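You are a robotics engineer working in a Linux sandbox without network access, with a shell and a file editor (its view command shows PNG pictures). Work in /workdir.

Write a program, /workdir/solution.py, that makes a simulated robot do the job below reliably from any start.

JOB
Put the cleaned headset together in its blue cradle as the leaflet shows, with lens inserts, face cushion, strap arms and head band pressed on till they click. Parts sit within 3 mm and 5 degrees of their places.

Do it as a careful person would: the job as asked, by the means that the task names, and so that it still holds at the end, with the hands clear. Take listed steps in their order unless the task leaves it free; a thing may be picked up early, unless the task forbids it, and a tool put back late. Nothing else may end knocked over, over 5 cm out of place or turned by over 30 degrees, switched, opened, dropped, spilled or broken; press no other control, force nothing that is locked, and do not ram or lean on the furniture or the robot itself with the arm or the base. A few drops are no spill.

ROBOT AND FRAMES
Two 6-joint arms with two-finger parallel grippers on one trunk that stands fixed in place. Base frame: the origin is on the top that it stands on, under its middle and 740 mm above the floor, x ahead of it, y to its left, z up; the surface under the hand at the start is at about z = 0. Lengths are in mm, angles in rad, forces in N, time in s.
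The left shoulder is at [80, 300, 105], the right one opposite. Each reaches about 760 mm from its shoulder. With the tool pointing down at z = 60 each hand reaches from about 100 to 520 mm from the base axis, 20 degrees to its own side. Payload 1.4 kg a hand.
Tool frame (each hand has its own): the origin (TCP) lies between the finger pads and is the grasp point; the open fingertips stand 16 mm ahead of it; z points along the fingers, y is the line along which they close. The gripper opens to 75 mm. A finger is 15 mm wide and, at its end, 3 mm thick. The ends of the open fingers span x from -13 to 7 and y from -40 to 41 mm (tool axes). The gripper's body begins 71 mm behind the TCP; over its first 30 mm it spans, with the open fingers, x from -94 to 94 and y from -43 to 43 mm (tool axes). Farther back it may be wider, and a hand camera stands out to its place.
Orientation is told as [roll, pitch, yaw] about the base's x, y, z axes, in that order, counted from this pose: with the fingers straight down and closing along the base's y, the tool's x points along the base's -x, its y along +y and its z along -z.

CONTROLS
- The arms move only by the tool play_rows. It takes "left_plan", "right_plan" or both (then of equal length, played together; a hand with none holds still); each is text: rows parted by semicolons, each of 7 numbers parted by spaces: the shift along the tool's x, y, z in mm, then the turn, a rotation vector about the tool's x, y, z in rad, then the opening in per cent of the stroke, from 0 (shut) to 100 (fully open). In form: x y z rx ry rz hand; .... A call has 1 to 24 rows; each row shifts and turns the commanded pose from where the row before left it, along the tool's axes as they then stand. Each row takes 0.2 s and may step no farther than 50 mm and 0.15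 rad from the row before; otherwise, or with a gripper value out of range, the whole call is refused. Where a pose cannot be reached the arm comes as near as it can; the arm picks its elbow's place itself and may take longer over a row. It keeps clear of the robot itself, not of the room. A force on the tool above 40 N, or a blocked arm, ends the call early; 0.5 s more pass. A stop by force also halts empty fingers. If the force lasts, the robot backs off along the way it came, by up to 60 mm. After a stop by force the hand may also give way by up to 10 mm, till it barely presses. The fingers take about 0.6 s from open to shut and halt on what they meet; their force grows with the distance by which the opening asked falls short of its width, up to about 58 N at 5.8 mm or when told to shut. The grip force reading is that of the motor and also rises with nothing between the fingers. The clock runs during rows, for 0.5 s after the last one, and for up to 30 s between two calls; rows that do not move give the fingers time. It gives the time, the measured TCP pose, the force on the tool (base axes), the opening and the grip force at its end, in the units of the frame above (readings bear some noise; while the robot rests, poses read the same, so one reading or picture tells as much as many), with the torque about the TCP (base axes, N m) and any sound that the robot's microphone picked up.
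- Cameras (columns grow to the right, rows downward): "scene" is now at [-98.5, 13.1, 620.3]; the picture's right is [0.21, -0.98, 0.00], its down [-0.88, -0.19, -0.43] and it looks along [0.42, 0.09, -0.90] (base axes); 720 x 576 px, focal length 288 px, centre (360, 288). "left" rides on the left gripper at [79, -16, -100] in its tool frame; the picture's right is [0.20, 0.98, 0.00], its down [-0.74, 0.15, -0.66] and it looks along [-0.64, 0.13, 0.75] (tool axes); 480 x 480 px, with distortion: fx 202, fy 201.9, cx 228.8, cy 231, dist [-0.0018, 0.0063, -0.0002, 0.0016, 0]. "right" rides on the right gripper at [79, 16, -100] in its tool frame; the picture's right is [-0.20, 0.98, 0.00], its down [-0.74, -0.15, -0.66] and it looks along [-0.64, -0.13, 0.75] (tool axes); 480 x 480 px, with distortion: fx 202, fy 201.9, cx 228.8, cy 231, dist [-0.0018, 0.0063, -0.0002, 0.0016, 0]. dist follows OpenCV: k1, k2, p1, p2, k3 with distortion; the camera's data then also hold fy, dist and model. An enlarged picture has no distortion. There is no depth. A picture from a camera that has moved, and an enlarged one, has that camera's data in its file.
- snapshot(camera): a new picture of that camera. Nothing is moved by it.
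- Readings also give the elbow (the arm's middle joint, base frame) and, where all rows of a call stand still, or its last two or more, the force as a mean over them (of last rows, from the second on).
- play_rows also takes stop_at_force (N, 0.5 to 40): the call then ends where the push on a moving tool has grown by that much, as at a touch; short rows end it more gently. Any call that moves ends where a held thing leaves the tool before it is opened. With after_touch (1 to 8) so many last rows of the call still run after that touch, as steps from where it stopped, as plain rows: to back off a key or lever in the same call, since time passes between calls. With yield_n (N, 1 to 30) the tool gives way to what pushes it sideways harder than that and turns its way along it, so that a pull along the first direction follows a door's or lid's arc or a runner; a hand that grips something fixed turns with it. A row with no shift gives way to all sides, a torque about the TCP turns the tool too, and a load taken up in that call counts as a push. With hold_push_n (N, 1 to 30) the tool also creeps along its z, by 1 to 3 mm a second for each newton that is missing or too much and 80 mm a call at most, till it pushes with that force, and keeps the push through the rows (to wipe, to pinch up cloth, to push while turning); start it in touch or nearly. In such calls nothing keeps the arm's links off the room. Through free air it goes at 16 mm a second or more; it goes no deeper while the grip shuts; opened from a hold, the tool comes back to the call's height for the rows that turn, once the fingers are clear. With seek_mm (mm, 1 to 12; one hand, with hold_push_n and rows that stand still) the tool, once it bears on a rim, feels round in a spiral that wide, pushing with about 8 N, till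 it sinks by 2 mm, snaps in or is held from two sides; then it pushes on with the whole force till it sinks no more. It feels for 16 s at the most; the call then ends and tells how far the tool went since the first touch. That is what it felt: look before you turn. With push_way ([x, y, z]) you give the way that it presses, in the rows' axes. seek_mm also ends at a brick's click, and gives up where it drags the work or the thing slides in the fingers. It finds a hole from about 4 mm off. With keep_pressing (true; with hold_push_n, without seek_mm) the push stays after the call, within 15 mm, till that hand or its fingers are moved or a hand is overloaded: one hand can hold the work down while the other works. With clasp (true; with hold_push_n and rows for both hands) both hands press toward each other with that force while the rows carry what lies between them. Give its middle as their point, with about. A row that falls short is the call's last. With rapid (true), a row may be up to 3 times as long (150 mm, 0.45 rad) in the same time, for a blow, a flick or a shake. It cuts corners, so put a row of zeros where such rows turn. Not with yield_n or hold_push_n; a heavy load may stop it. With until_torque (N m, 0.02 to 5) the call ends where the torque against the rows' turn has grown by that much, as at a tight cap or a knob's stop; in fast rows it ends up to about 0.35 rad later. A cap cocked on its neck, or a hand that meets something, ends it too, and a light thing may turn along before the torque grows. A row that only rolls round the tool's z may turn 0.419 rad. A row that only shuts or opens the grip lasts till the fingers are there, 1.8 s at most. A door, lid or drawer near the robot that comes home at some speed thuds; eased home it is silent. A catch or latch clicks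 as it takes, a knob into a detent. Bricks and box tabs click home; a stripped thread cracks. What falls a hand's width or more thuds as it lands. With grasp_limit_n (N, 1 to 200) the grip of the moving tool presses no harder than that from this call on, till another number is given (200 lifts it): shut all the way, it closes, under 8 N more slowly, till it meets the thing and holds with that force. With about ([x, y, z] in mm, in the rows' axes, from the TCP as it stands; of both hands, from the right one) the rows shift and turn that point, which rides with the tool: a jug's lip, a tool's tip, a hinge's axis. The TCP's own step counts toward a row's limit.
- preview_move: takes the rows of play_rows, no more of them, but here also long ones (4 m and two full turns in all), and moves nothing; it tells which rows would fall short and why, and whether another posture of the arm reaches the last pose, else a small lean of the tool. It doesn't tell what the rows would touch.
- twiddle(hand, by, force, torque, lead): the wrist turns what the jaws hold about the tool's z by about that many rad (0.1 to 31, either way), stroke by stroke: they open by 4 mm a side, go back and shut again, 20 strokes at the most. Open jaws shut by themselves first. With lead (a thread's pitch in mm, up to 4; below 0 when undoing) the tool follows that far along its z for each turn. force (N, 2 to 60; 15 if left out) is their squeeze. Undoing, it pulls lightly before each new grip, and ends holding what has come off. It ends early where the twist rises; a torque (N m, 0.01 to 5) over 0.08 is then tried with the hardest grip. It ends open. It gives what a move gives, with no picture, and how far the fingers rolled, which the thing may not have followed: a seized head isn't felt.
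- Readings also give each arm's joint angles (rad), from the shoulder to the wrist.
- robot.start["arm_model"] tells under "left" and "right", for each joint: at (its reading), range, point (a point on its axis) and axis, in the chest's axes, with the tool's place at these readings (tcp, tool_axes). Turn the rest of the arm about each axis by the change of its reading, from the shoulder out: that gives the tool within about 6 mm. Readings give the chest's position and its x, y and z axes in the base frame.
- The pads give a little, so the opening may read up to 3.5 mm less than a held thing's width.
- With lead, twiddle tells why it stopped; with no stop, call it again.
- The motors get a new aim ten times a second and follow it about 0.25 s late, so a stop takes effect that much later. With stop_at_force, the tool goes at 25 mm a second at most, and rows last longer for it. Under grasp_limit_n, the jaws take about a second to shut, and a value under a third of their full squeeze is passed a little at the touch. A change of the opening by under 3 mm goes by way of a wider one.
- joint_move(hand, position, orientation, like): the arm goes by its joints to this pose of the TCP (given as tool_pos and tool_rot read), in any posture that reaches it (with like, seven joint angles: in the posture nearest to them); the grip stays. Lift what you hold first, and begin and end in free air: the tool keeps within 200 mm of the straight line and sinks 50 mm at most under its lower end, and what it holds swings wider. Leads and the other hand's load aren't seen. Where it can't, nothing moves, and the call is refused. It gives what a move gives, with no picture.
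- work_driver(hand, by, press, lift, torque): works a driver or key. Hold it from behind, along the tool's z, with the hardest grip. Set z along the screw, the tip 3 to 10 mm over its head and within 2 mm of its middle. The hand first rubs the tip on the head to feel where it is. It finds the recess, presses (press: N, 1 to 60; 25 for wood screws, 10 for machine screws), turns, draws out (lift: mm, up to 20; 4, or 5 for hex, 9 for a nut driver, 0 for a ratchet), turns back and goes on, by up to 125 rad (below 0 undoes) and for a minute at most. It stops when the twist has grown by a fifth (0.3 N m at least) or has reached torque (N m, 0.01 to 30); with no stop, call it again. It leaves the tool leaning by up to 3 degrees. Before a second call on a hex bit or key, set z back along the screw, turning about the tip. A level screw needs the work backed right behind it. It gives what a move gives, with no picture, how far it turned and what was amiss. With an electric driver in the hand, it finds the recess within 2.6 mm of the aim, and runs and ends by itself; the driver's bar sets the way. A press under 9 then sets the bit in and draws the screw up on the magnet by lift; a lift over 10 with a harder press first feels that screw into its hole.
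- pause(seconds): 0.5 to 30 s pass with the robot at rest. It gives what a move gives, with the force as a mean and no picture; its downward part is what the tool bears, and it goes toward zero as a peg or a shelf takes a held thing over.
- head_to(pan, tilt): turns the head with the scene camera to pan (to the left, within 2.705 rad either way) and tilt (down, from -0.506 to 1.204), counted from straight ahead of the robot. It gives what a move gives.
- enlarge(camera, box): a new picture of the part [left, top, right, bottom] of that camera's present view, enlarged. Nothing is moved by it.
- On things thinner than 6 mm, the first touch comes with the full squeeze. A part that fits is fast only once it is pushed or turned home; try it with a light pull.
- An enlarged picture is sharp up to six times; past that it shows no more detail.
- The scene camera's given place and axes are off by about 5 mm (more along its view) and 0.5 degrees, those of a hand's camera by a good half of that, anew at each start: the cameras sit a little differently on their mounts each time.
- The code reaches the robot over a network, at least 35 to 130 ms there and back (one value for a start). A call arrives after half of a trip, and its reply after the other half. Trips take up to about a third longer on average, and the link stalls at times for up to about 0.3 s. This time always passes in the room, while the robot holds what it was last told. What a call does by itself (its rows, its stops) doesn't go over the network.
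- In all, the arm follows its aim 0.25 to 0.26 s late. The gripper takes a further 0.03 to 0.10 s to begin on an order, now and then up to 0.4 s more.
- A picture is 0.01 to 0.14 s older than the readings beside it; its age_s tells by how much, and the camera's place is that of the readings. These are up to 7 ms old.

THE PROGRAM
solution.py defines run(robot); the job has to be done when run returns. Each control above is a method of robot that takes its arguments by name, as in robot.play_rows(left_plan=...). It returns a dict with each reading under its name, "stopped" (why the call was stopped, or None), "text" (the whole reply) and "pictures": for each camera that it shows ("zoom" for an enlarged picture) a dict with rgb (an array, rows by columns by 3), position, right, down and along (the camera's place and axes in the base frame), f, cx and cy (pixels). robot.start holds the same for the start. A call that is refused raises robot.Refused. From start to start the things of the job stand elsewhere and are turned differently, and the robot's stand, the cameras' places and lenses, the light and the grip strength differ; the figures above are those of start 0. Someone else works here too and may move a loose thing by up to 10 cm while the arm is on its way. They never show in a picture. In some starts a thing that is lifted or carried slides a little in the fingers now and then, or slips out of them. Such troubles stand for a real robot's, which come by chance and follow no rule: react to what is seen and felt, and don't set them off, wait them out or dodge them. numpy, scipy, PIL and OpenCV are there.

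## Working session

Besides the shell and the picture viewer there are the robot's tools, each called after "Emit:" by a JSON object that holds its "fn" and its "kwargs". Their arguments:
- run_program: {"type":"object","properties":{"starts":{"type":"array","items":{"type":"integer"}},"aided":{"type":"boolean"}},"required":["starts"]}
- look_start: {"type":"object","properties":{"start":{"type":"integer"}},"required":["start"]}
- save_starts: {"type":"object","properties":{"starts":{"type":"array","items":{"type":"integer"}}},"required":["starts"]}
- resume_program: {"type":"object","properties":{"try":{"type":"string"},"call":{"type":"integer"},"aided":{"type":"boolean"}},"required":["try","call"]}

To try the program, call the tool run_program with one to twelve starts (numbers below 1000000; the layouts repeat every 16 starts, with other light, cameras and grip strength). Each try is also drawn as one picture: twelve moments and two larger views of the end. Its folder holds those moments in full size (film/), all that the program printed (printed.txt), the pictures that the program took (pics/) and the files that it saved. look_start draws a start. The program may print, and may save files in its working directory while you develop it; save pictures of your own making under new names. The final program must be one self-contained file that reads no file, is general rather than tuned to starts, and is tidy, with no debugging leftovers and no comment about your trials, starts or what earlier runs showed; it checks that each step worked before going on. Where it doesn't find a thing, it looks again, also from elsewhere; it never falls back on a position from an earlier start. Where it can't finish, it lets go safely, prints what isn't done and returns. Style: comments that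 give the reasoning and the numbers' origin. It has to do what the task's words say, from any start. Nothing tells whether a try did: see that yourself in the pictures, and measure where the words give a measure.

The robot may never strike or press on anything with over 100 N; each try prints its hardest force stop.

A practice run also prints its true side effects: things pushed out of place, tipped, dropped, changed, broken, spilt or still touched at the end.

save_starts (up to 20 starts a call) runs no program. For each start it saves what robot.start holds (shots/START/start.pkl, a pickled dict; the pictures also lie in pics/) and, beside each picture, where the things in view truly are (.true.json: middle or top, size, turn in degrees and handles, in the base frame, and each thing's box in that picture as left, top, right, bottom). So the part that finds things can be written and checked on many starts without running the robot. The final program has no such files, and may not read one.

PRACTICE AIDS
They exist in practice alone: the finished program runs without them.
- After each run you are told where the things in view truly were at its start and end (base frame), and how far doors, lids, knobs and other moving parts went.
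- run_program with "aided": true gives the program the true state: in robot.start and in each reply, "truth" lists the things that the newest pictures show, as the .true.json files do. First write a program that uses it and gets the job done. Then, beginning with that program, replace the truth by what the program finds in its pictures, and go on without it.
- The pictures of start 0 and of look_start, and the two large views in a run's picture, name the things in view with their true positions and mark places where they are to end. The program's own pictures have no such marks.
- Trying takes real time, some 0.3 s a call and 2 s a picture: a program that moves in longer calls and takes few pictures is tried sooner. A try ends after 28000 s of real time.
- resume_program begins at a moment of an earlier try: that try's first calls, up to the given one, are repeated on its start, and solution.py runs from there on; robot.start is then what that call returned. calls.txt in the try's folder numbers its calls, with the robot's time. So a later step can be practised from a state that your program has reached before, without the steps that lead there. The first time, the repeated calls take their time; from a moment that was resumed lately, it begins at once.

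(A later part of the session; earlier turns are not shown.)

View /workdir/pics/m0.png

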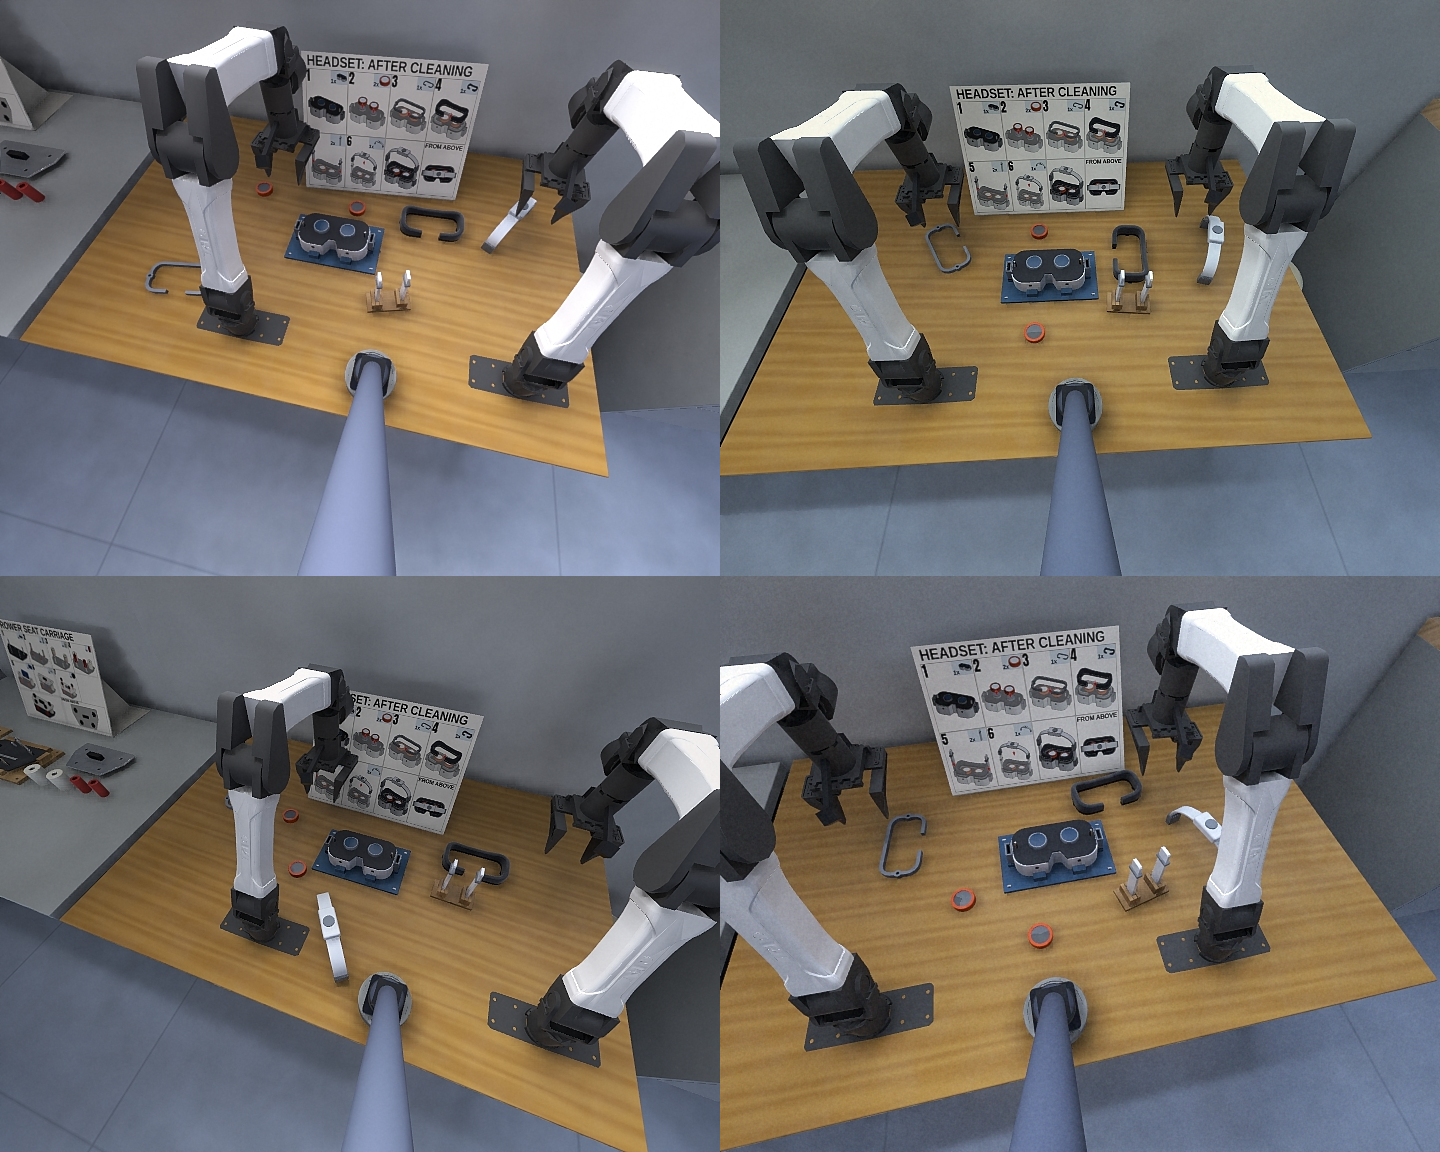

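View /workdir/pics/m1.png

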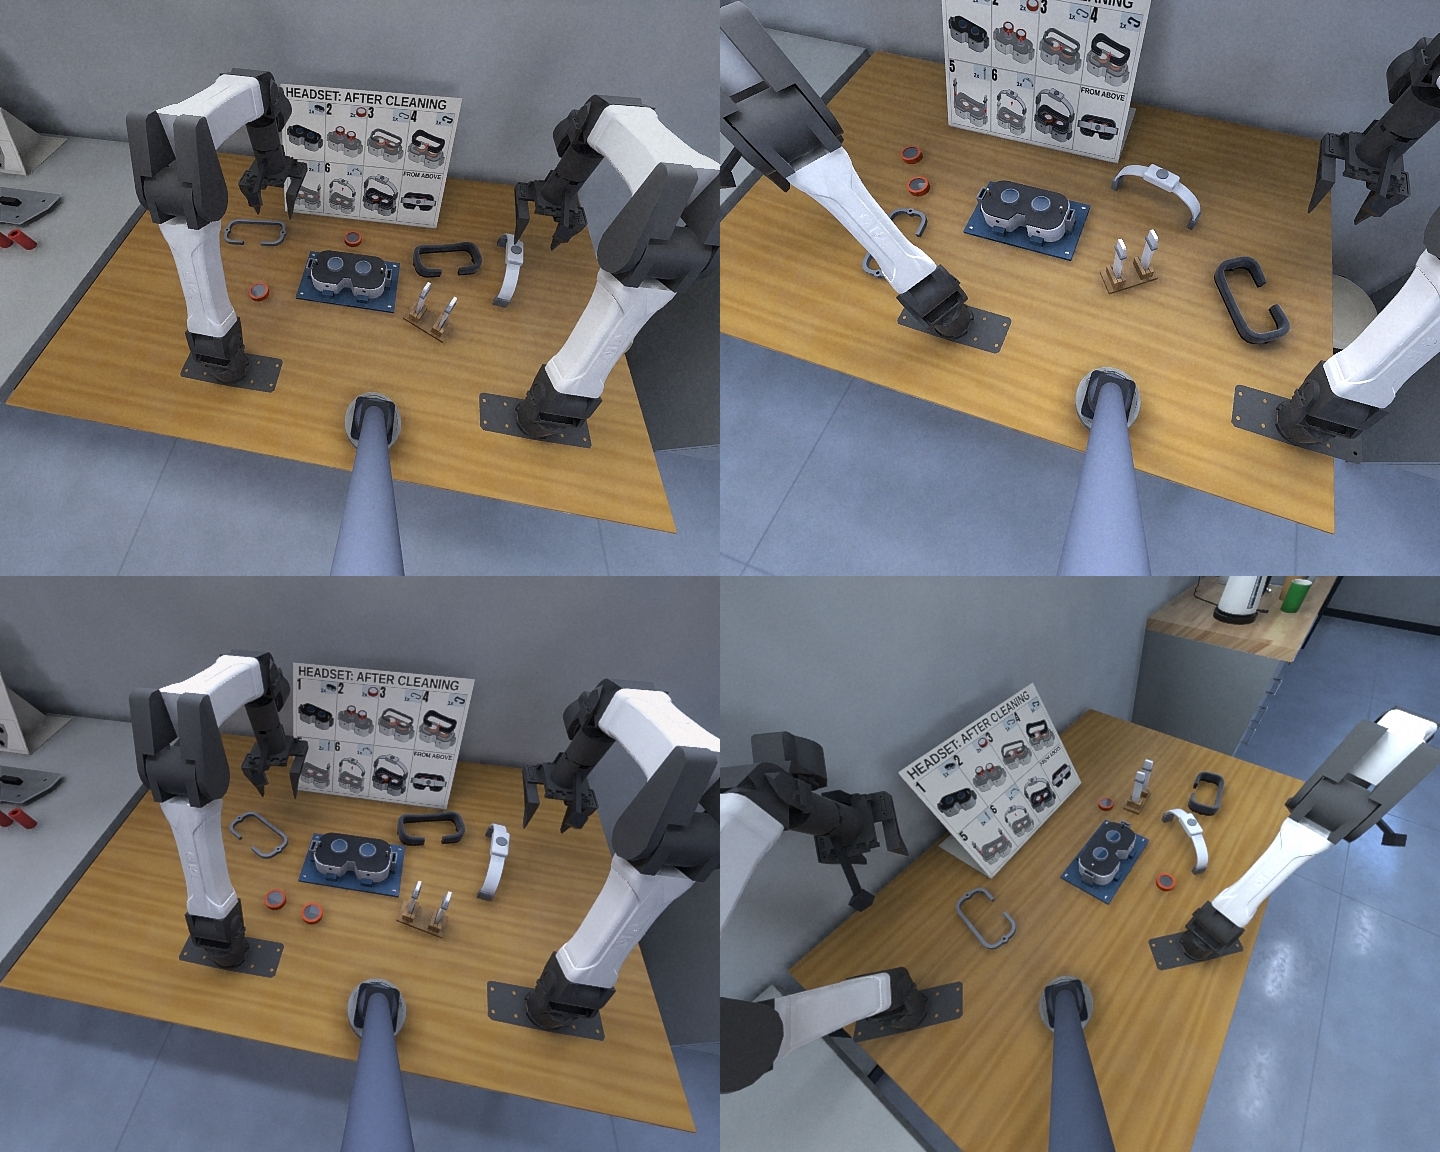

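View /workdir/pics/m2.png

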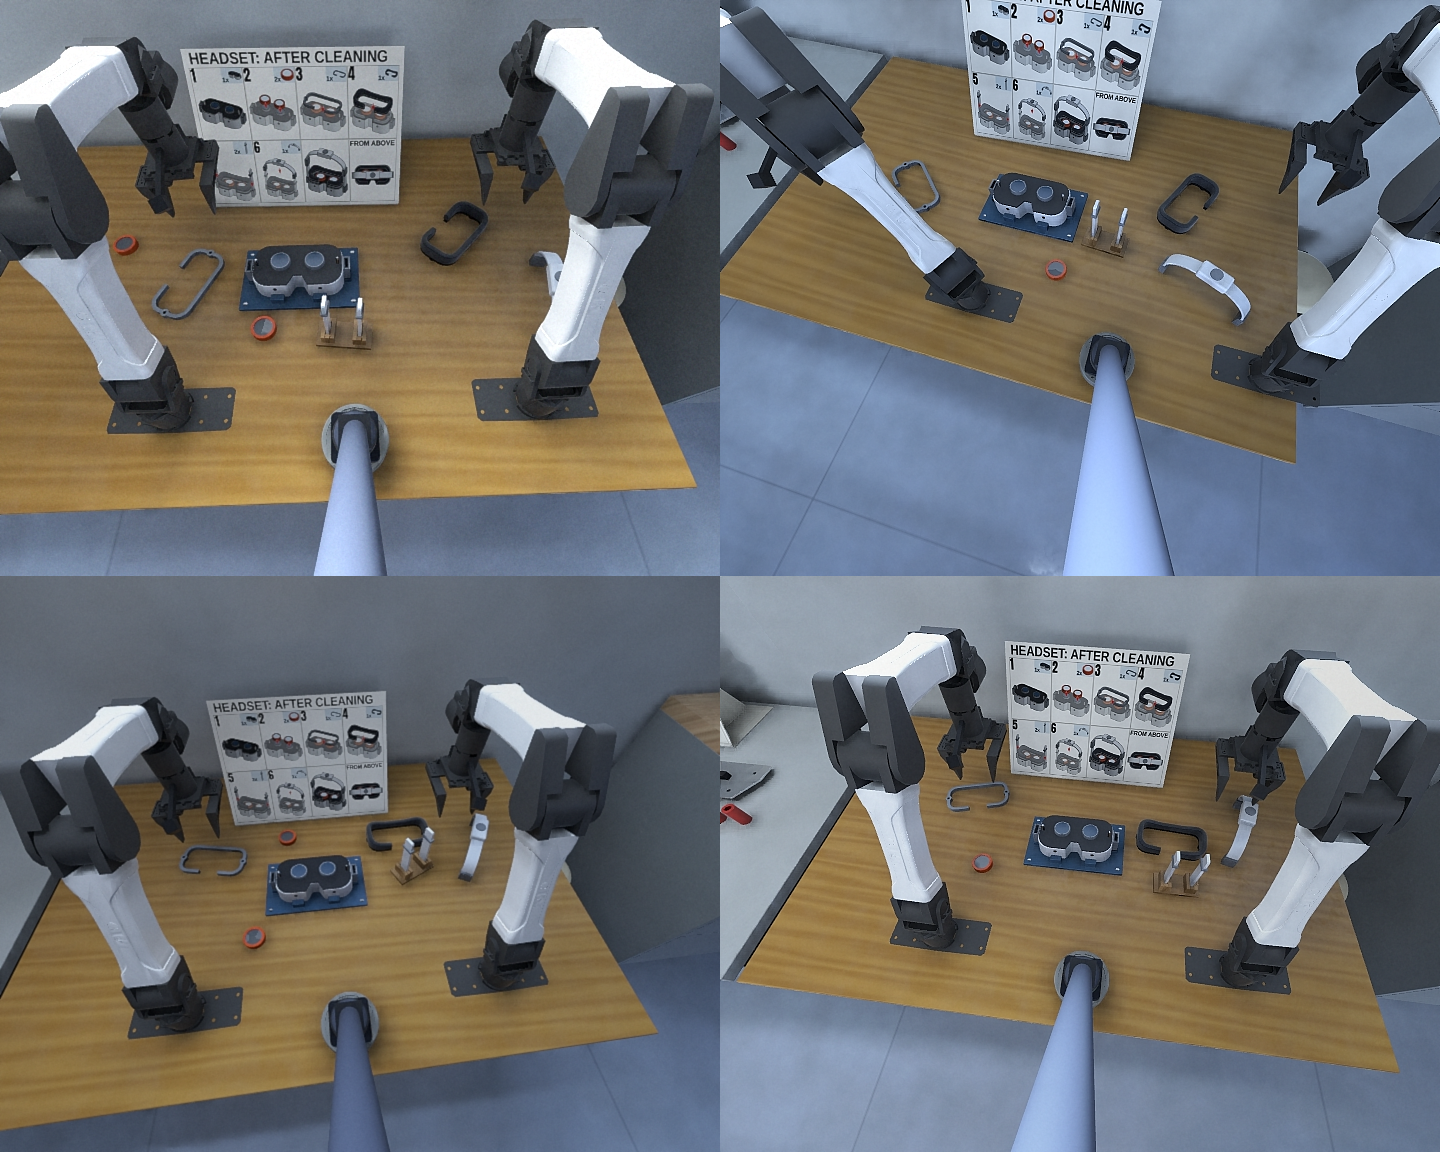

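View /workdir/pics/m3.png

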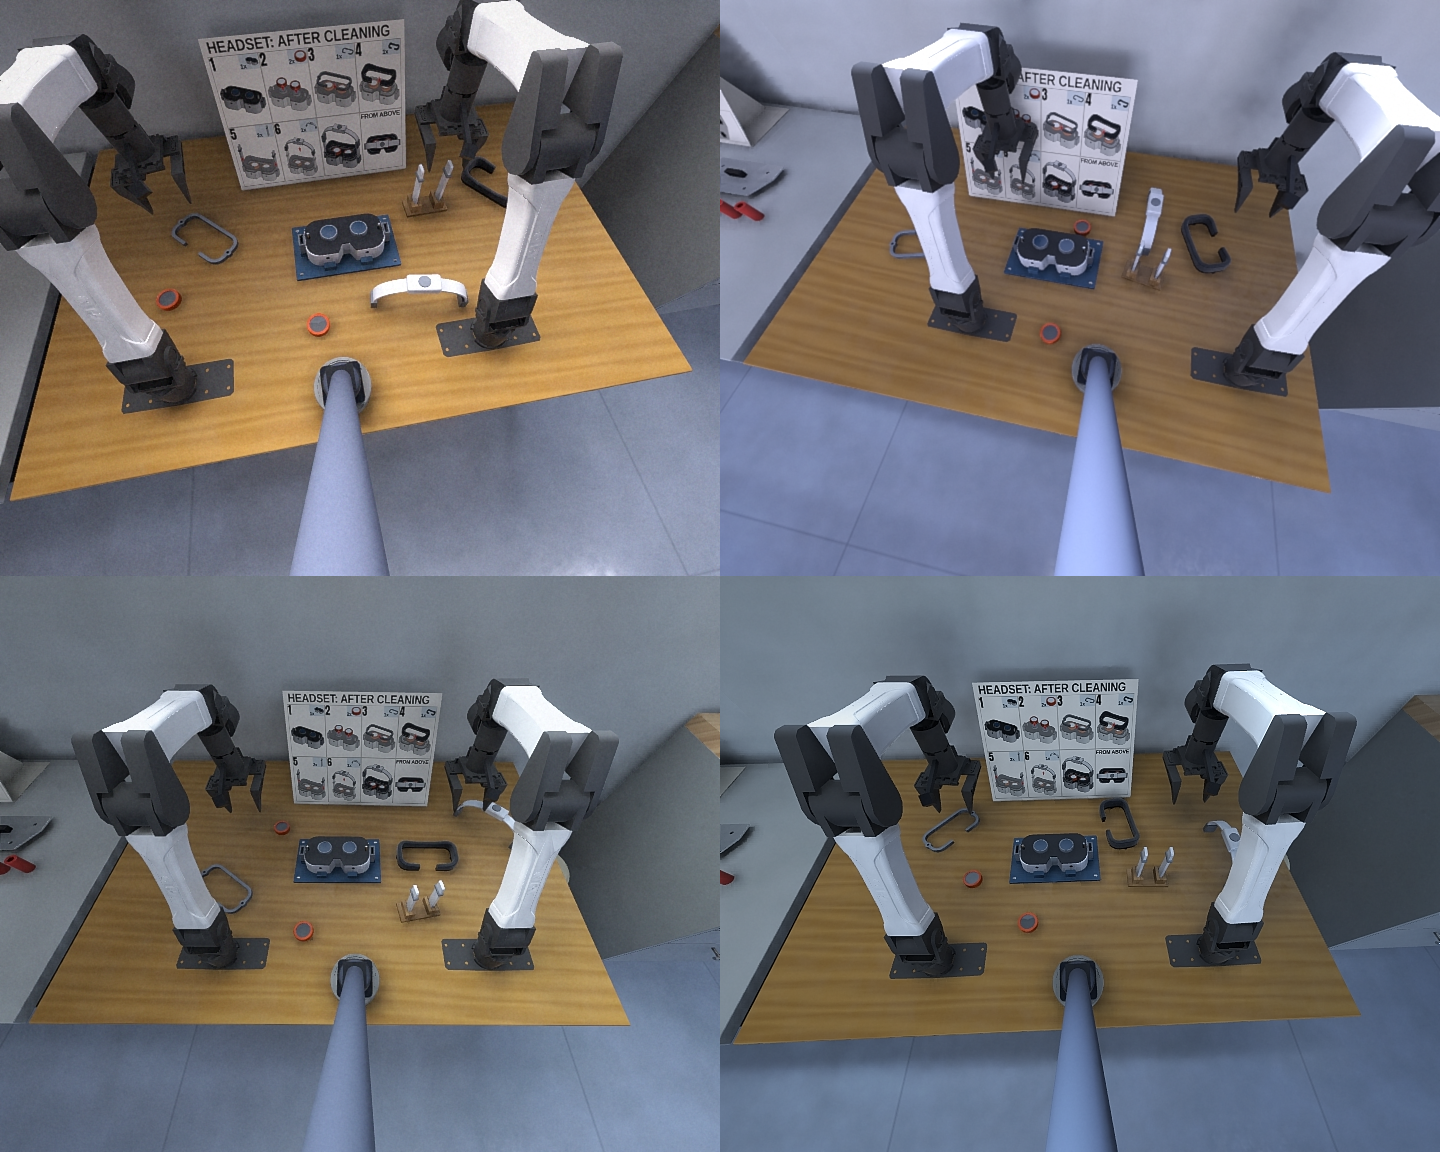

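```bash
mkdir -p /workdir/dev && cd /workdir
cat > solution.py <<'EOF'
import numpy as np, cv2, time, pickle
def run(robot):
    log=[]
    def go(plan,**k):
        t=time.time()
        r=robot.play_rows(left_plan=plan,**k)
        print(plan[:60],k,'|',round(time.time()-t,2),r['clock'],r['left_tool_pos'],r['left_tool_rot'],r['left_force'],r['left_joint angles'],list(r.get('pictures',{})),r['stopped'])
        log.append({a:b for a,b in r.items() if a!='pictures'})
        return r
    r=go('0 0 0 0 0 0 100')
    print(r['text']); print(r.keys())
    for i in range(3): go('0 0 0 0 0 0 100')
    go('0 0 -30 0 0 0 100')
    go('0 0 0 0 0 0 100')
    go('0 0 0 0 0 0 100')
    for i in range(8): go('1 0 0 0 0 0 100')
    for i in range(8): go('-1 0 0 0 0 0 100')
    for i in range(6): go('0 1 0 0 0 0 100')
    for i in range(8): go('0 -1 0 0 0 0 100')
    for i in range(8): go('0 0 1 0 0 0 100')
    for i in range(8): go('0 0 -1 0 0 0 100')
    for i in range(6): go('0 0 0 0 0 0.01 100')
    for i in range(6): go('0 0 0 0 0 -0.01 100')
    go('30 0 0 0 0 0 100;30 0 0 0 0 0 100')
    go('0 -30 0 0 0 0 100;0 -30 0 0 0 0 100')
    t=time.time();r=robot.pause(seconds=1);print(time.time()-t,r['text'])
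    t=time.time();r=robot.preview_move(left_plan='0 0 -200 0 0 0 100');print(time.time()-t,r)
    t=time.time();r=robot.snapshot(camera='left');print(time.time()-t,r['text'],r.keys())
    t=time.time();r=robot.enlarge(camera='left',box=[100,100,260,260]);print(time.time()-t,r['text'],r.keys(),{k:(v if k!='rgb' else v.shape) for k,v in r['pictures']['zoom'].items()})
    t=time.time();r=robot.enlarge(camera='left',box=[0,0,480,240]);print(time.time()-t,r['text'],r.keys(),{k:(v if k!='rgb' else v.shape) for k,v in r['pictures']['zoom'].items()})
    t=time.time();r=robot.head_to(pan=0.3,tilt=1.0);print(time.time()-t,r['text'],r.keys(),list(r.get('pictures',{})))
    t=time.time();r=robot.joint_move(hand='left',position=[300,150,170],orientation=[0,0,0]);print(time.time()-t,r['text'],r.keys())
    t=time.time();a=np.random.rand(600,600);np.linalg.inv(a);x=0
    for i in range(3000000):x+=i
    print('cpu',time.time()-t)
    import os;print(os.cpu_count(),os.getcwd())
    pickle.dump(log,open('log.pkl','wb'))
EOF
```

```text
(no output)
```

Emit:
{"fn": "run_program", "kwargs": {"starts": [1]}}

```text
start 1: the program ran to its end; ended at 56 s after 74 calls; force stops 0; side effects: none; picture: runs/003_start1/film.png
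truly, at the start (base frame, mm): spacer frame middle [411.0, 316.0, 5.0], turned 29.0 degrees; lens insert middle [162.0, 84.0, 7.0], turned -31.0 degrees; strap arm middle [229.0, -105.0, 68.0], turned -96.0 degrees; lens insert middle [453.0, 78.0, 7.0], turned -104.0 degrees; strap arm middle [223.0, -161.0, 68.0], turned -96.0 degrees; face cushion middle [363.0, -153.0, 16.0], turned 176.0 degrees; head band middle [365.0, -351.0, 46.0], turned -16.0 degrees; slotted block middle [226.0, -133.0, 15.0], turned -96.0 degrees; headset visor middle [310.0, 50.0, 39.0], turned -90.0 degrees; leaflet middle [619.0, 50.0, 133.0], turned -90.0 degrees
truly, at the end (base frame, mm): spacer frame middle [411.0, 316.0, 5.0], turned 29.0 degrees; lens insert middle [162.0, 84.0, 7.0], turned -31.0 degrees; strap arm middle [229.0, -105.0, 68.0], turned -96.0 degrees; lens insert middle [453.0, 78.0, 7.0], turned -104.0 degrees; strap arm middle [223.0, -161.0, 68.0], turned -96.0 degrees; face cushion middle [363.0, -153.0, 16.0], turned 176.0 degrees; head band middle [365.0, -351.0, 46.0], turned -16.0 degrees; headset visor middle [310.0, 50.0, 39.0], turned -90.0 degrees; slotted block middle [226.0, -133.0, 15.0], turned -96.0 degrees; leaflet middle [619.0, 50.0, 133.0], turned -90.0 degrees
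]) {'position': array([258.6, 220. , 246.6]), 'right': array([-0.195 ,  0.9807, -0.016 ]), 'down': array([0.751 , 0.1599, 0.6406]), 'along': array([ 0.6308,  0.1128, -0.7677]), 'f': 204.0, 'cx': 230.5, 'cy': 250.1, 'age_s': 0.045, 'rgb': (480, 480, 3)}
0.5411925315856934 clock: 55.1
left_tool_pos: [335.4, 234.7, 144.3]
left_tool_rot: [-0.021, 0.018, -0.007]
left_force: [-2.2, 0.4, -0.9]
left_moment: [-0.01, 0.1, -0.1]
left_width: 74.9
left_finger_force: 0.2
left_joint angles: [0.19, 0.222, 0.0, 1.504, 1.428, 1.546, 0.183]
left_elbow: [136.9, 285.0, 363.0]
right_tool_pos: [398.9, -292.3, 122.5]
right_tool_rot: [0.021, 0.011, -0.005]
right_force: [-0.4, -0.2, 0.8]
right_moment: [-0.02, 0.0, 0.01]
right_width: 74.9
right_finger_force: 0.1
right_joint angles: [0.01, 0.447, 0.0, 1.29, 1.417, 1.55, 0.016]
right_elbow: [193.9, -299.0, 343.0]
chest position: [-0.1, 0.0, 105.2]
chest axes: [[1.0, 0.0, 0.0], [0.0, 1.0, 0.0], [0.0, 0.0, 1.0]]
head pan, tilt: [0.3, 1.0] dict_keys(['stopped', 'text', 'clock', 'left_tool_pos', 'left_tool_rot', 'left_force', 'left_moment', 'left_width', 'left_finger_force', 'left_joint angles', 'left_elbow', 'right_tool_pos', 'right_tool_rot', 'right_force', 'right_moment', 'right_width', 'right_finger_force', 'right_joint angles', 'right_elbow', 'chest position', 'chest axes', 'head pan, tilt', 'pictures']) []
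0.5108957290649414 clock: 56.1
left_tool_pos: [302.3, 146.8, 163.3]
left_tool_rot: [-0.021, 0.005, -0.044]
left_force: [-2.1, 0.6, -4.3]
left_moment: [-0.16, -0.07, -0.06]
left_width: 74.9
left_finger_force: 0.0
left_joint angles: [0.485, 0.211, 0.0, 1.44, 1.487, 1.55, 0.443]
left_elbow: [127.0, 264.8, 363.0]
right_tool_pos: [398.9, -292.4, 122.5]
right_tool_rot: [0.021, 0.011, -0.005]
right_force: [-0.7, 0.1, -0.5]
right_moment: [0.02, 0.02, 0.0]
right_width: 74.9
right_finger_force: 0.1
right_joint angles: [0.01, 0.447, 0.0, 1.29, 1.417, 1.55, 0.016]
right_elbow: [193.9, -299.0, 343.0]
chest position: [-0.1, 0.0, 105.2]
chest axes: [[1.0, 0.0, 0.0], [0.0, 1.0, 0.0], [0.0, 0.0, 1.0]]
head pan, tilt: [0.3, 1.0] dict_keys(['stopped', 'text', 'clock', 'left_tool_pos', 'left_tool_rot', 'left_force', 'left_moment', 'left_width', 'left_finger_force', 'left_joint angles', 'left_elbow', 'right_tool_pos', 'right_tool_rot', 'right_force', 'right_moment', 'right_width', 'right_finger_force', 'right_joint angles', 'right_elbow', 'chest position', 'chest axes', 'head pan, tilt', 'pictures'])
cpu 0.15786099433898926
2 /workdir/runs/003_start1
```

```bash
cd /workdir; ls runs; cat runs/*start1/printed.txt | cut -c1-900
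```

```text
002_start0
003_start1
0 0 0 0 0 0 100 {} | 0.32 0.8 [399.3, 292.3, 115.1] [-0.021, -0.003, 0.009] [-0.8, -0.4, 0.3] [0.01, 0.431, 0.0, 1.337, 1.368, 1.55, 0.019] [] None
clock: 0.8
left_tool_pos: [399.3, 292.3, 115.1]
left_tool_rot: [-0.021, -0.003, 0.009]
left_force: [-0.8, -0.4, 0.3]
left_mean force: [0.13, -0.13, -0.17]
left_moment: [-0.03, 0.01, -0.01]
left_width: 74.9
left_finger_force: 0.1
left_joint angles: [0.01, 0.431, 0.0, 1.337, 1.368, 1.55, 0.019]
left_elbow: [190.1, 298.8, 345.1]
right_tool_pos: [399.0, -292.2, 122.5]
right_tool_rot: [0.021, 0.011, -0.005]
right_force: [0.3, 0.7, 0.3]
right_mean force: [-0.11, 0.19, 0.26]
right_moment: [0.02, 0.0, 0.0]
right_width: 74.9
right_finger_force: 0.0
right_joint angles: [0.01, 0.447, 0.0, 1.288, 1.417, 1.55, 0.016]
right_elbow: [193.9, -299.0, 343.0]
left joints allow a turn about the tool's z of: [2.094, -2.094]
chest position: [-0.1, 0.0, 105.2]
chest axes: [[1.0, 0.0, 0.0], [0.0, 1.0, 0.0], [0.0, 0.0, 1.0]]
head pan, tilt: [-0.054, 1.04]
dict_keys(['stopped', 'text', 'clock', 'left_tool_pos', 'left_tool_rot', 'left_force', 'left_mean force', 'left_moment', 'left_width', 'left_finger_force', 'left_joint angles', 'left_elbow', 'right_tool_pos', 'right_tool_rot', 'right_force', 'right_mean force', 'right_moment', 'right_width', 'right_finger_force', 'right_joint angles', 'right_elbow', "left joints allow a turn about the tool's z of", 'chest position', 'chest axes', 'head pan, tilt', 'pictures'])
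0 0 0 0 0 0 100 {} | 0.28 1.5 [399.3, 292.3, 115.1] [-0.021, -0.003, 0.009] [-0.1, -0.8, -0.5] [0.01, 0.431, 0.0, 1.337, 1.368, 1.55, 0.019] [] None
0 0 0 0 0 0 100 {} | 0.28 2.3 [399.3, 292.3, 115.1] [-0.021, -0.003, 0.009] [0.7, -0.2, -0.3] [0.01, 0.431, 0.0, 1.337, 1.368, 1.55, 0.019] [] None
0 0 0 0 0 0 100 {} | 0.35 3.1 [399.3, 292.3, 115.1] [-0.021, -0.003, 0.009] [0.0, 1.0, 0.1] [0.01, 0.431, 0.0, 1.337, 1.368, 1.55, 0.019] [] None
0 0 -30 0 0 0 100 {} | 0.3 3.8 [405.7, 291.5, 143.7] [-0.021, -0.04, 0.007] [-5.2, 0.9, -4.3] [0.012, 0.435, 0.0, 1.213, 1.454, 1.55, 0.019] [] None
0 0 0 0 0 0 100 {} | 0.28 4.6 [400.5, 291.7, 144.5] [-0.021, -0.019, 0.007] [-5.8, 1.0, -4.2] [0.012, 0.435, 0.0, 1.213, 1.475, 1.55, 0.019] [] None
0 0 0 0 0 0 100 {} | 0.33 5.4 [400.6, 291.7, 144.5] [-0.021, -0.019, 0.007] [-6.2, 0.2, -3.9] [0.012, 0.435, 0.0, 1.213, 1.475, 1.55, 0.019] [] None
1 0 0 0 0 0 100 {} | 0.64 6.1 [400.4, 292.4, 144.5] [-0.021, -0.017, 0.009] [-4.6, -0.6, -3.2] [0.01, 0.435, 0.0, 1.213, 1.477, 1.55, 0.019] [] None
1 0 0 0 0 0 100 {} | 0.29 6.9 [400.5, 292.3, 144.4] [-0.021, -0.019, 0.009] [-0.6, 0.0, 0.4] [0.01, 0.435, 0.0, 1.213, 1.475, 1.55, 0.019] [] None
1 0 0 0 0 0 100 {} | 0.31 7.7 [400.4, 292.3, 144.4] [-0.021, -0.019, 0.009] [0.8, -0.6, -0.6] [0.01, 0.433, 0.0, 1.215, 1.475, 1.55, 0.019] [] None
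1 0 0 0 0 0 100 {} | 0.44 8.5 [400.4, 292.3, 144.4] [-0.021, -0.019, 0.009] [4.3, -0.7, 1.6] [0.01, 0.433, 0.0, 1.215, 1.473, 1.55, 0.019] [] None
1 0 0 0 0 0 100 {} | 0.29 9.3 [400.4, 292.4, 144.3] [-0.021, -0.019, 0.009] [6.1, 0.0, 3.0] [0.01, 0.433, 0.0, 1.216, 1.473, 1.55, 0.019] [] None
1 0 0 0 0 0 100 {} | 0.34 10.2 [399.2, 292.4, 143.3] [-0.021, -0.014, 0.009] [8.2, 0.0, 4.0] [0.01, 0.431, 0.0, 1.222, 1.473, 1.55, 0.019] [] None
1 0 0 0 0 0 100 {} | 0.28 10.9 [398.7, 292.4, 142.9] [-0.021, -0.012, 0.009] [7.4, 0.0, 3.2] [0.01, 0.431, 0.0, 1.225, 1.473, 1.55, 0.019] [] None
1 0 0 0 0 0 100 {} | 0.62 11.7 [397.2, 292.4, 141.6] [-0.021, -0.007, 0.009] [8.5, 0.3, 3.1] [0.01, 0.431, 0.0, 1.232, 1.471, 1.55, 0.019] [] None
-1 0 0 0 0 0 100 {} | 0.3 12.5 [397.1, 292.4, 141.6] [-0.021, -0.007, 0.009] [7.1, -0.9, 3.5] [0.01, 0.431, 0.0, 1.232, 1.473, 1.55, 0.019] [] None
-1 0 0 0 0 0 100 {} | 0.41 13.2 [397.1, 292.3, 141.6] [-0.021, -0.005, 0.009] [5.0, 0.2, 2.5] [0.01, 0.431, 0.0, 1.23, 1.473, 1.55, 0.019] [] None
-1 0 0 0 0 0 100 {} | 0.35 14.0 [397.1, 292.3, 141.7] [-0.021, -0.005, 0.009] [3.3, -1.1, 0.5] [0.01, 0.431, 0.0, 1.23, 1.473, 1.55, 0.019] [] None
-1 0 0 0 0 0 100 {} | 0.28 14.8 [397.1, 292.7, 141.8] [-0.021, -0.005, 0.011] [-0.7, -1.2, -1.9] [0.009, 0.433, 0.0, 1.229, 1.475, 1.55, 0.019] [] None
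-1 0 0 0 0 0 100 {} | 0.29 15.6 [397.1, 292.7, 141.8] [-0.021, -0.005, 0.011] [-0.7, -0.9, -2.3] [0.009, 0.433, 0.0, 1.229, 1.475, 1.55, 0.019] [] None
-1 0 0 0 0 0 100 {} | 0.29 16.3 [397.3, 292.4, 141.9] [-0.021, -0.005, 0.009] [-5.1, -0.6, -3.3] [0.01, 0.433, 0.0, 1.227, 1.475, 1.55, 0.019] [] None
-1 0 0 0 0 0 100 {} | 0.52 17.1 [397.4, 292.6, 142.0] [-0.021, -0.005, 0.011] [-6.6, -0.4, -5.9] [0.009, 0.433, 0.0, 1.227, 1.477, 1.55, 0.019] [] None
-1 0 0 0 0 0 100 {} | 0.29 17.9 [398.8, 292.7, 143.2] [-0.021, -0.01, 0.01] [-8.3, 0.8, -5.6] [0.009, 0.435, 0.0, 1.22, 1.477, 1.55, 0.019] [] None
0 1 0 0 0 0 100 {} | 0.29 18.6 [398.9, 292.8, 143.3] [-0.021, -0.01, 0.01] [-8.3, -0.3, -4.9] [0.009, 0.435, 0.0, 1.22, 1.477, 1.55, 0.019] [] None
0 1 0 0 0 0 100 {} | 0.3 19.4 [399.0, 293.0, 143.3] [-0.021, -0.012, 0.01] [-6.2, 0.4, -4.0] [0.009, 0.435, 0.0, 1.22, 1.477, 1.55, 0.019] [] None
0 1 0 0 0 0 100 {} | 0.28 20.2 [399.0, 293.0, 143.3] [-0.021, -0.012, 0.01] [-6.1, -1.0, -3.8] [0.007, 0.435, 0.0, 1.22, 1.477, 1.55, 0.019] [] None
0 1 0 0 0 0 100 {} | 0.27 20.9 [399.0, 293.1, 143.4] [-0.021, -0.01, 0.01] [-8.2, 0.2, -4.0] [0.007, 0.435, 0.0, 1.218, 1.477, 1.55, 0.019] [] None
0 1 0 0 0 0 100 {} | 0.29 21.7 [399.2, 294.3, 143.4] [-0.021, -0.012, 0.014] [-7.8, -1.2, -4.9] [0.003, 0.435, 0.0, 1.218, 1.477, 1.55, 0.019] [] None
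0 1 0 0 0 0 100 {} | 0.54 22.4 [399.1, 295.3, 143.8] [-0.021, -0.012, 0.018] [-8.1, -1.4, -4.7] [0.002, 0.435, 0.0, 1.218, 1.477, 1.55, 0.019] [] None
0 -1 0 0 0 0 100 {} | 0.28 23.2 [399.2, 295.3, 143.8] [-0.021, -0.012, 0.018] [-7.0, -1.4, -4.0] [0.002, 0.435, 0.0, 1.218, 1.477, 1.55, 0.019] [] None
0 -1 0 0 0 0 100 {} | 0.29 24.0 [399.3, 295.2, 143.8] [-0.021, -0.012, 0.016] [-6.5, -0.6, -4.2] [0.002, 0.435, 0.0, 1.216, 1.477, 1.55, 0.019] [] None
0 -1 0 0 0 0 100 {} | 0.28 24.7 [399.3, 295.1, 143.8] [-0.021, -0.012, 0.016] [-7.1, -0.8, -4.2] [0.002, 0.435, 0.0, 1.216, 1.477, 1.55, 0.019] [] None
0 -1 0 0 0 0 100 {} | 0.28 25.5 [399.4, 294.1, 143.6] [-0.021, -0.014, 0.014] [-3.5, -0.1, -3.1] [0.005, 0.435, 0.0, 1.218, 1.477, 1.55, 0.019] [] None
0 -1 0 0 0 0 100 {} | 0.28 26.3 [399.5, 294.1, 143.7] [-0.021, -0.014, 0.014] [-3.9, 1.0, -2.7] [0.005, 0.435, 0.0, 1.218, 1.477, 1.55, 0.019] [] None
0 -1 0 0 0 0 100 {} | 0.39 27.0 [399.5, 293.7, 143.8] [-0.021, -0.014, 0.012] [-6.5, 0.9, -4.3] [0.007, 0.435, 0.0, 1.216, 1.477, 1.55, 0.019] [] None
0 -1 0 0 0 0 100 {} | 0.54 27.8 [399.4, 293.2, 143.7] [-0.021, -0.012, 0.012] [-6.2, 1.0, -3.8] [0.007, 0.435, 0.0, 1.216, 1.477, 1.55, 0.019] [] None
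0 -1 0 0 0 0 100 {} | 0.38 28.6 [399.6, 293.2, 143.7] [-0.021, -0.014, 0.012] [-6.3, 1.2, -3.4] [0.007, 0.435, 0.0, 1.216, 1.477, 1.55, 0.019] [] None
0 0 1 0 0 0 100 {} | 0.36 29.3 [399.7, 293.1, 143.7] [-0.021, -0.014, 0.012] [-4.3, 1.4, -1.6] [0.007, 0.435, 0.0, 1.216, 1.477, 1.55, 0.019] [] None
0 0 1 0 0 0 100 {} | 0.41 30.1 [399.7, 293.1, 143.7] [-0.021, -0.014, 0.012] [-3.4, 0.9, -1.4] [0.007, 0.435, 0.0, 1.216, 1.477, 1.55, 0.019] [] None
0 0 1 0 0 0 100 {} | 0.34 30.9 [399.8, 293.1, 143.6] [-0.021, -0.016, 0.012] [-0.9, -0.5, -0.4] [0.007, 0.435, 0.0, 1.216, 1.475, 1.55, 0.019] [] None
0 0 1 0 0 0 100 {} | 0.29 31.6 [399.8, 293.0, 143.6] [-0.021, -0.016, 0.012] [0.8, 0.9, 1.5] [0.007, 0.435, 0.0, 1.218, 1.475, 1.55, 0.019] [] None
0 0 1 0 0 0 100 {} | 0.29 32.4 [399.8, 292.7, 143.5] [-0.021, -0.016, 0.01] [2.0, 0.9, 2.0] [0.009, 0.435, 0.0, 1.218, 1.475, 1.55, 0.019] [] None
0 0 1 0 0 0 100 {} | 0.53 33.2 [399.8, 292.5, 143.5] [-0.021, -0.016, 0.01] [0.3, 0.8, 1.6] [0.009, 0.435, 0.0, 1.218, 1.475, 1.55, 0.019] [] None
0 0 1 0 0 0 100 {} | 0.36 33.9 [399.1, 292.5, 142.8] [-0.021, -0.012, 0.011] [3.8, 0.7, 3.3] [0.009, 0.435, 0.0, 1.222, 1.473, 1.55, 0.019] [] None
0 0 1 0 0 0 100 {} | 0.29 34.7 [399.1, 292.5, 142.7] [-0.021, -0.012, 0.011] [3.6, 0.4, 4.4] [0.009, 0.435, 0.0, 1.222, 1.473, 1.55, 0.019] [] None
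0 0 -1 0 0 0 100 {} | 0.29 35.5 [399.1, 292.5, 142.6] [-0.021, -0.012, 0.011] [3.0, 0.7, 2.2] [0.009, 0.435, 0.0, 1.222, 1.473, 1.55, 0.019] [] None
0 0 -1 0 0 0 100 {} | 0.44 36.2 [399.1, 292.6, 142.6] [-0.021, -0.012, 0.011] [0.9, 1.0, 2.5] [0.009, 0.435, 0.0, 1.222, 1.473, 1.55, 0.019] [] None
0 0 -1 0 0 0 100 {} | 0.41 37.0 [399.0, 292.6, 142.6] [-0.021, -0.012, 0.011] [0.0, 0.1, 0.3] [0.009, 0.435, 0.0, 1.222, 1.475, 1.55, 0.019] [] None
0 0 -1 0 0 0 100 {} | 0.29 37.8 [399.0, 292.5, 142.6] [-0.021, -0.01, 0.011] [-1.0, -0.3, -0.5] [0.009, 0.435, 0.0, 1.22, 1.475, 1.55, 0.019] [] None
0 0 -1 0 0 0 100 {} | 0.53 38.5 [399.0, 292.5, 142.7] [-0.021, -0.01, 0.011] [-2.2, 0.5, -1.4] [0.009, 0.435, 0.0, 1.22, 1.475, 1.55, 0.019] [] None
0 0 -1 0 0 0 100 {} | 0.29 39.3 [399.0, 292.5, 142.7] [-0.021, -0.01, 0.011] [-2.5, 0.4, -0.1] [0.009, 0.435, 0.0, 1.22, 1.475, 1.55, 0.019] [] None
0 0 -1 0 0 0 100 {} | 0.31 40.1 [398.9, 292.4, 142.8] [-0.021, -0.01, 0.009] [-5.0, -0.2, -3.4] [0.01, 0.435, 0.0, 1.22, 1.477, 1.55, 0.019] [] None
0 0 -1 0 0 0 100 {} | 0.33 40.8 [399.0, 292.4, 142.8] [-0.021, -0.01, 0.009] [-4.7, 0.7, -2.5] [0.01, 0.435, 0.0, 1.22, 1.477, 1.55, 0.019] [] None
0 0 0 0 0 0.01 100 {} | 0.39 41.6 [398.9, 292.4, 142.9] [-0.021, -0.01, 0.009] [-6.3, -0.2, -3.4] [0.01, 0.436, 0.0, 1.218, 1.477, 1.55, 0.019] [] None
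0 0 0 0 0 0.01 100 {} | 0.31 42.4 [399.0, 292.4, 143.0] [-0.021, -0.01, 0.007] [-6.6, -0.4, -4.4] [0.01, 0.436, 0.0, 1.218, 1.477, 1.55, 0.017] [] None
0 0 0 0 0 0.01 100 {} | 0.29 43.2 [398.9, 292.5, 143.1] [-0.021, -0.01, 0.002] [-8.5, 0.8, -6.0] [0.01, 0.436, 0.0, 1.216, 1.478, 1.55, 0.012] [] None
0 0 0 0 0 0.01 100 {} | 0.54 43.9 [398.9, 292.7, 143.1] [-0.021, -0.01, -0.003] [-8.1, 1.2, -5.6] [0.01, 0.436, 0.0, 1.216, 1.478, 1.55, 0.007] [] None
0 0 0 0 0 0.01 100 {} | 0.29 44.7 [399.0, 292.9, 143.2] [-0.021, -0.01, -0.016] [-8.5, 0.8, -5.0] [0.01, 0.436, 0.0, 1.216, 1.478, 1.55, -0.005] [] None
0 0 0 0 0 0.01 100 {} | 0.41 45.5 [399.3, 293.3, 143.5] [-0.021, -0.01, -0.028] [-8.5, 1.2, -4.3] [0.012, 0.436, 0.0, 1.216, 1.478, 1.55, -0.016] [] None
0 0 0 0 0 -0.01 100 {} | 0.29 46.2 [399.6, 293.2, 144.4] [-0.021, -0.014, -0.031] [-8.2, 0.2, -5.1] [0.012, 0.436, 0.0, 1.211, 1.48, 1.55, -0.019] [] None
0 0 0 0 0 -0.01 100 {} | 0.32 47.0 [399.5, 293.1, 144.5] [-0.021, -0.012, -0.031] [-7.2, 0.5, -5.1] [0.012, 0.436, 0.0, 1.211, 1.482, 1.55, -0.017] [] None
0 0 0 0 0 -0.01 100 {} | 0.35 47.8 [399.6, 293.3, 144.5] [-0.021, -0.014, -0.03] [-8.6, 0.6, -5.3] [0.012, 0.436, 0.0, 1.211, 1.482, 1.55, -0.017] [] None
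0 0 0 0 0 -0.01 100 {} | 0.3 48.5 [399.8, 293.0, 144.5] [-0.021, -0.014, -0.026] [-6.3, 1.6, -4.2] [0.012, 0.436, 0.0, 1.211, 1.48, 1.55, -0.012] [] None
0 0 0 0 0 -0.01 100 {} | 0.56 49.3 [399.9, 292.9, 144.6] [-0.021, -0.014, -0.013] [-5.6, 0.2, -4.2] [0.012, 0.436, 0.0, 1.211, 1.48, 1.55, -0.002] [] None
0 0 0 0 0 -0.01 100 {} | 0.31 50.1 [399.9, 292.8, 144.6] [-0.021, -0.014, -0.009] [-3.6, 0.4, -2.5] [0.012, 0.436, 0.0, 1.211, 1.48, 1.55, 0.002] [] None
30 0 0 0 0 0 100;30 0 0 0 0 0 100 {} | 0.39 51.0 [339.9, 292.7, 146.6] [-0.021, 0.024, -0.004] [5.7, 1.2, 5.0] [0.012, 0.223, 0.0, 1.496, 1.447, 1.55, 0.009] [] None
0 -30 0 0 0 0 100;0 -30 0 0 0 0 100 {} | 0.36 52.0 [335.6, 235.8, 144.4] [-0.021, 0.018, -0.022] [-2.9, 0.5, -1.2] [0.188, 0.222, 0.0, 1.506, 1.429, 1.546, 0.166] [] None
0.5994572639465332 clock: 53.5
left_tool_pos: [335.3, 234.7, 144.3]
left_tool_rot: [-0.021, 0.018, -0.007]
left_force: [-2.7, 0.7, -0.7]
left_mean force: [-2.64, 0.85, -1.33]
left_moment: [-0.01, 0.11, -0.08]
left_width: 74.9
left_finger_force: 0.0
left_joint angles: [0.19, 0.222, 0.0, 1.504, 1.429, 1.546, 0.183]
left_elbow: [136.9, 285.0, 363.0]
right_tool_pos: [398.9, -292.3, 122.5]
right_tool_rot: [0.021, 0.011, -0.005]
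right_force: [0.4, 0.3, 0.0]
right_mean force: [-0.02, -0.06, 0.28]
right_moment: [-0.01, -0.01, 0.01]
right_width: 74.9
right_finger_force: 0.0
right_joint angles: [0.01, 0.447, 0.0, 1.29, 1.417, 1.55, 0.016]
right_elbow: [193.9, -299.0, 343.0]
chest position: [-0.1, 0.0, 105.2]
chest axes: [[1.0, 0.0, 0.0], [0.0, 1.0, 0.0], [0.0, 0.0, 1.0]]
head pan, tilt: [-0.054, 1.04]
0.4071071147918701 {'stopped': None, 'text': 'left hand would fall short: row 1 (row 1: joint 4 at its end (1 is at the shoulder); short by 172.0 mm and 0.0 rad; no clear posture reaches the last pose from here)', 'left hand would fall short': 'row 1 (row 1: joint 4 at its end (1 is at the shoulder); short by 172.0 mm and 0.0 rad; no clear posture reaches the last pose from here)', 'pictures': {}}
0.697028636932373 taken dict_keys(['stopped', 'text', 'taken', 'pictures'])
0.5746688842773438 2.99 times; it has an f, cx and cy of its own dict_keys(['stopped', 'text', '2.99 times; it has an f, cx and cy of its own', 'pictures']) {'position': array([258.6, 220. , 246.6]), 'right': array([-0.195 ,  0.9807, -0.016 ]), 'down': array([0.751 , 0.1598, 0.6406]), 'along': array([ 0.6308,  0.1128, -0.7677]), 'f': 604.4, 'cx': 386.5, 'cy': 392.5, 'age_s': 0.019, 'rgb': (480, 480, 3)}
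0.5586948394775391 1.01 times; it has an f, cx and cy of its own dict_keys(['stopped', 'text', '1.01 times; it has an f, cx and cy of its own', 'pictures']) {'position': array([258.6, 220. , 246.6]), 'right': array([-0.195 ,  0.9807, -0.016 ]), 'down': array([0.751 , 0.1599, 0.6406]), 'along': array([ 0.6308,  0.1128, -0.7677]), 'f': 204.0, 'cx': 230.5, 'cy': 250.1, 'age_s': 0.045, 'rgb': (480, 480, 3)}
0.5411925315856934 clock: 55.1
left_tool_pos: [335.4, 234.7, 144.3]
left_tool_rot: [-0.021, 0.018, -0.007]
left_force: [-2.2, 0.4, -0.9]
left_moment: [-0.01, 0.1, -0.1]
left_width: 74.9
left_finger_force: 0.2
left_joint angles: [0.19, 0.222, 0.0, 1.504, 1.428, 1.546, 0.183]
left_elbow: [136.9, 285.0, 363.0]
right_tool_pos: [398.9, -292.3, 122.5]
right_tool_rot: [0.021, 0.011, -0.005]
right_force: [-0.4, -0.2, 0.8]
right_moment: [-0.02, 0.0, 0.01]
right_width: 74.9
right_finger_force: 0.1
right_joint angles: [0.01, 0.447, 0.0, 1.29, 1.417, 1.55, 0.016]
right_elbow: [193.9, -299.0, 343.0]
chest position: [-0.1, 0.0, 105.2]
chest axes: [[1.0, 0.0, 0.0], [0.0, 1.0, 0.0], [0.0, 0.0, 1.0]]
head pan, tilt: [0.3, 1.0] dict_keys(['stopped', 'text', 'clock', 'left_tool_pos', 'left_tool_rot', 'left_force', 'left_moment', 'left_width', 'left_finger_force', 'left_joint angles', 'left_elbow', 'right_tool_pos', 'right_tool_rot', 'right_force', 'right_moment', 'right_width', 'right_finger_force', 'right_joint angles', 'right_elbow', 'chest position', 'chest axes', 'head pan, tilt', 'pictures']) []
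0.5108957290649414 clock: 56.1
left_tool_pos: [302.3, 146.8, 163.3]
left_tool_rot: [-0.021, 0.005, -0.044]
left_force: [-2.1, 0.6, -4.3]
left_moment: [-0.16, -0.07, -0.06]
left_width: 74.9
left_finger_force: 0.0
left_joint angles: [0.485, 0.211, 0.0, 1.44, 1.487, 1.55, 0.443]
left_elbow: [127.0, 264.8, 363.0]
right_tool_pos: [398.9, -292.4, 122.5]
right_tool_rot: [0.021, 0.011, -0.005]
right_force: [-0.7, 0.1, -0.5]
right_moment: [0.02, 0.02, 0.0]
right_width: 74.9
right_finger_force: 0.1
right_joint angles: [0.01, 0.447, 0.0, 1.29, 1.417, 1.55, 0.016]
right_elbow: [193.9, -299.0, 343.0]
chest position: [-0.1, 0.0, 105.2]
chest axes: [[1.0, 0.0, 0.0], [0.0, 1.0, 0.0], [0.0, 0.0, 1.0]]
head pan, tilt: [0.3, 1.0] dict_keys(['stopped', 'text', 'clock', 'left_tool_pos', 'left_tool_rot', 'left_force', 'left_moment', 'left_width', 'left_finger_force', 'left_joint angles', 'left_elbow', 'right_tool_pos', 'right_tool_rot', 'right_force', 'right_moment', 'right_width', 'right_finger_force', 'right_joint angles', 'right_elbow', 'chest position', 'chest axes', 'head pan, tilt', 'pictures'])
cpu 0.15786099433898926
2 /workdir/runs/003_start1
```

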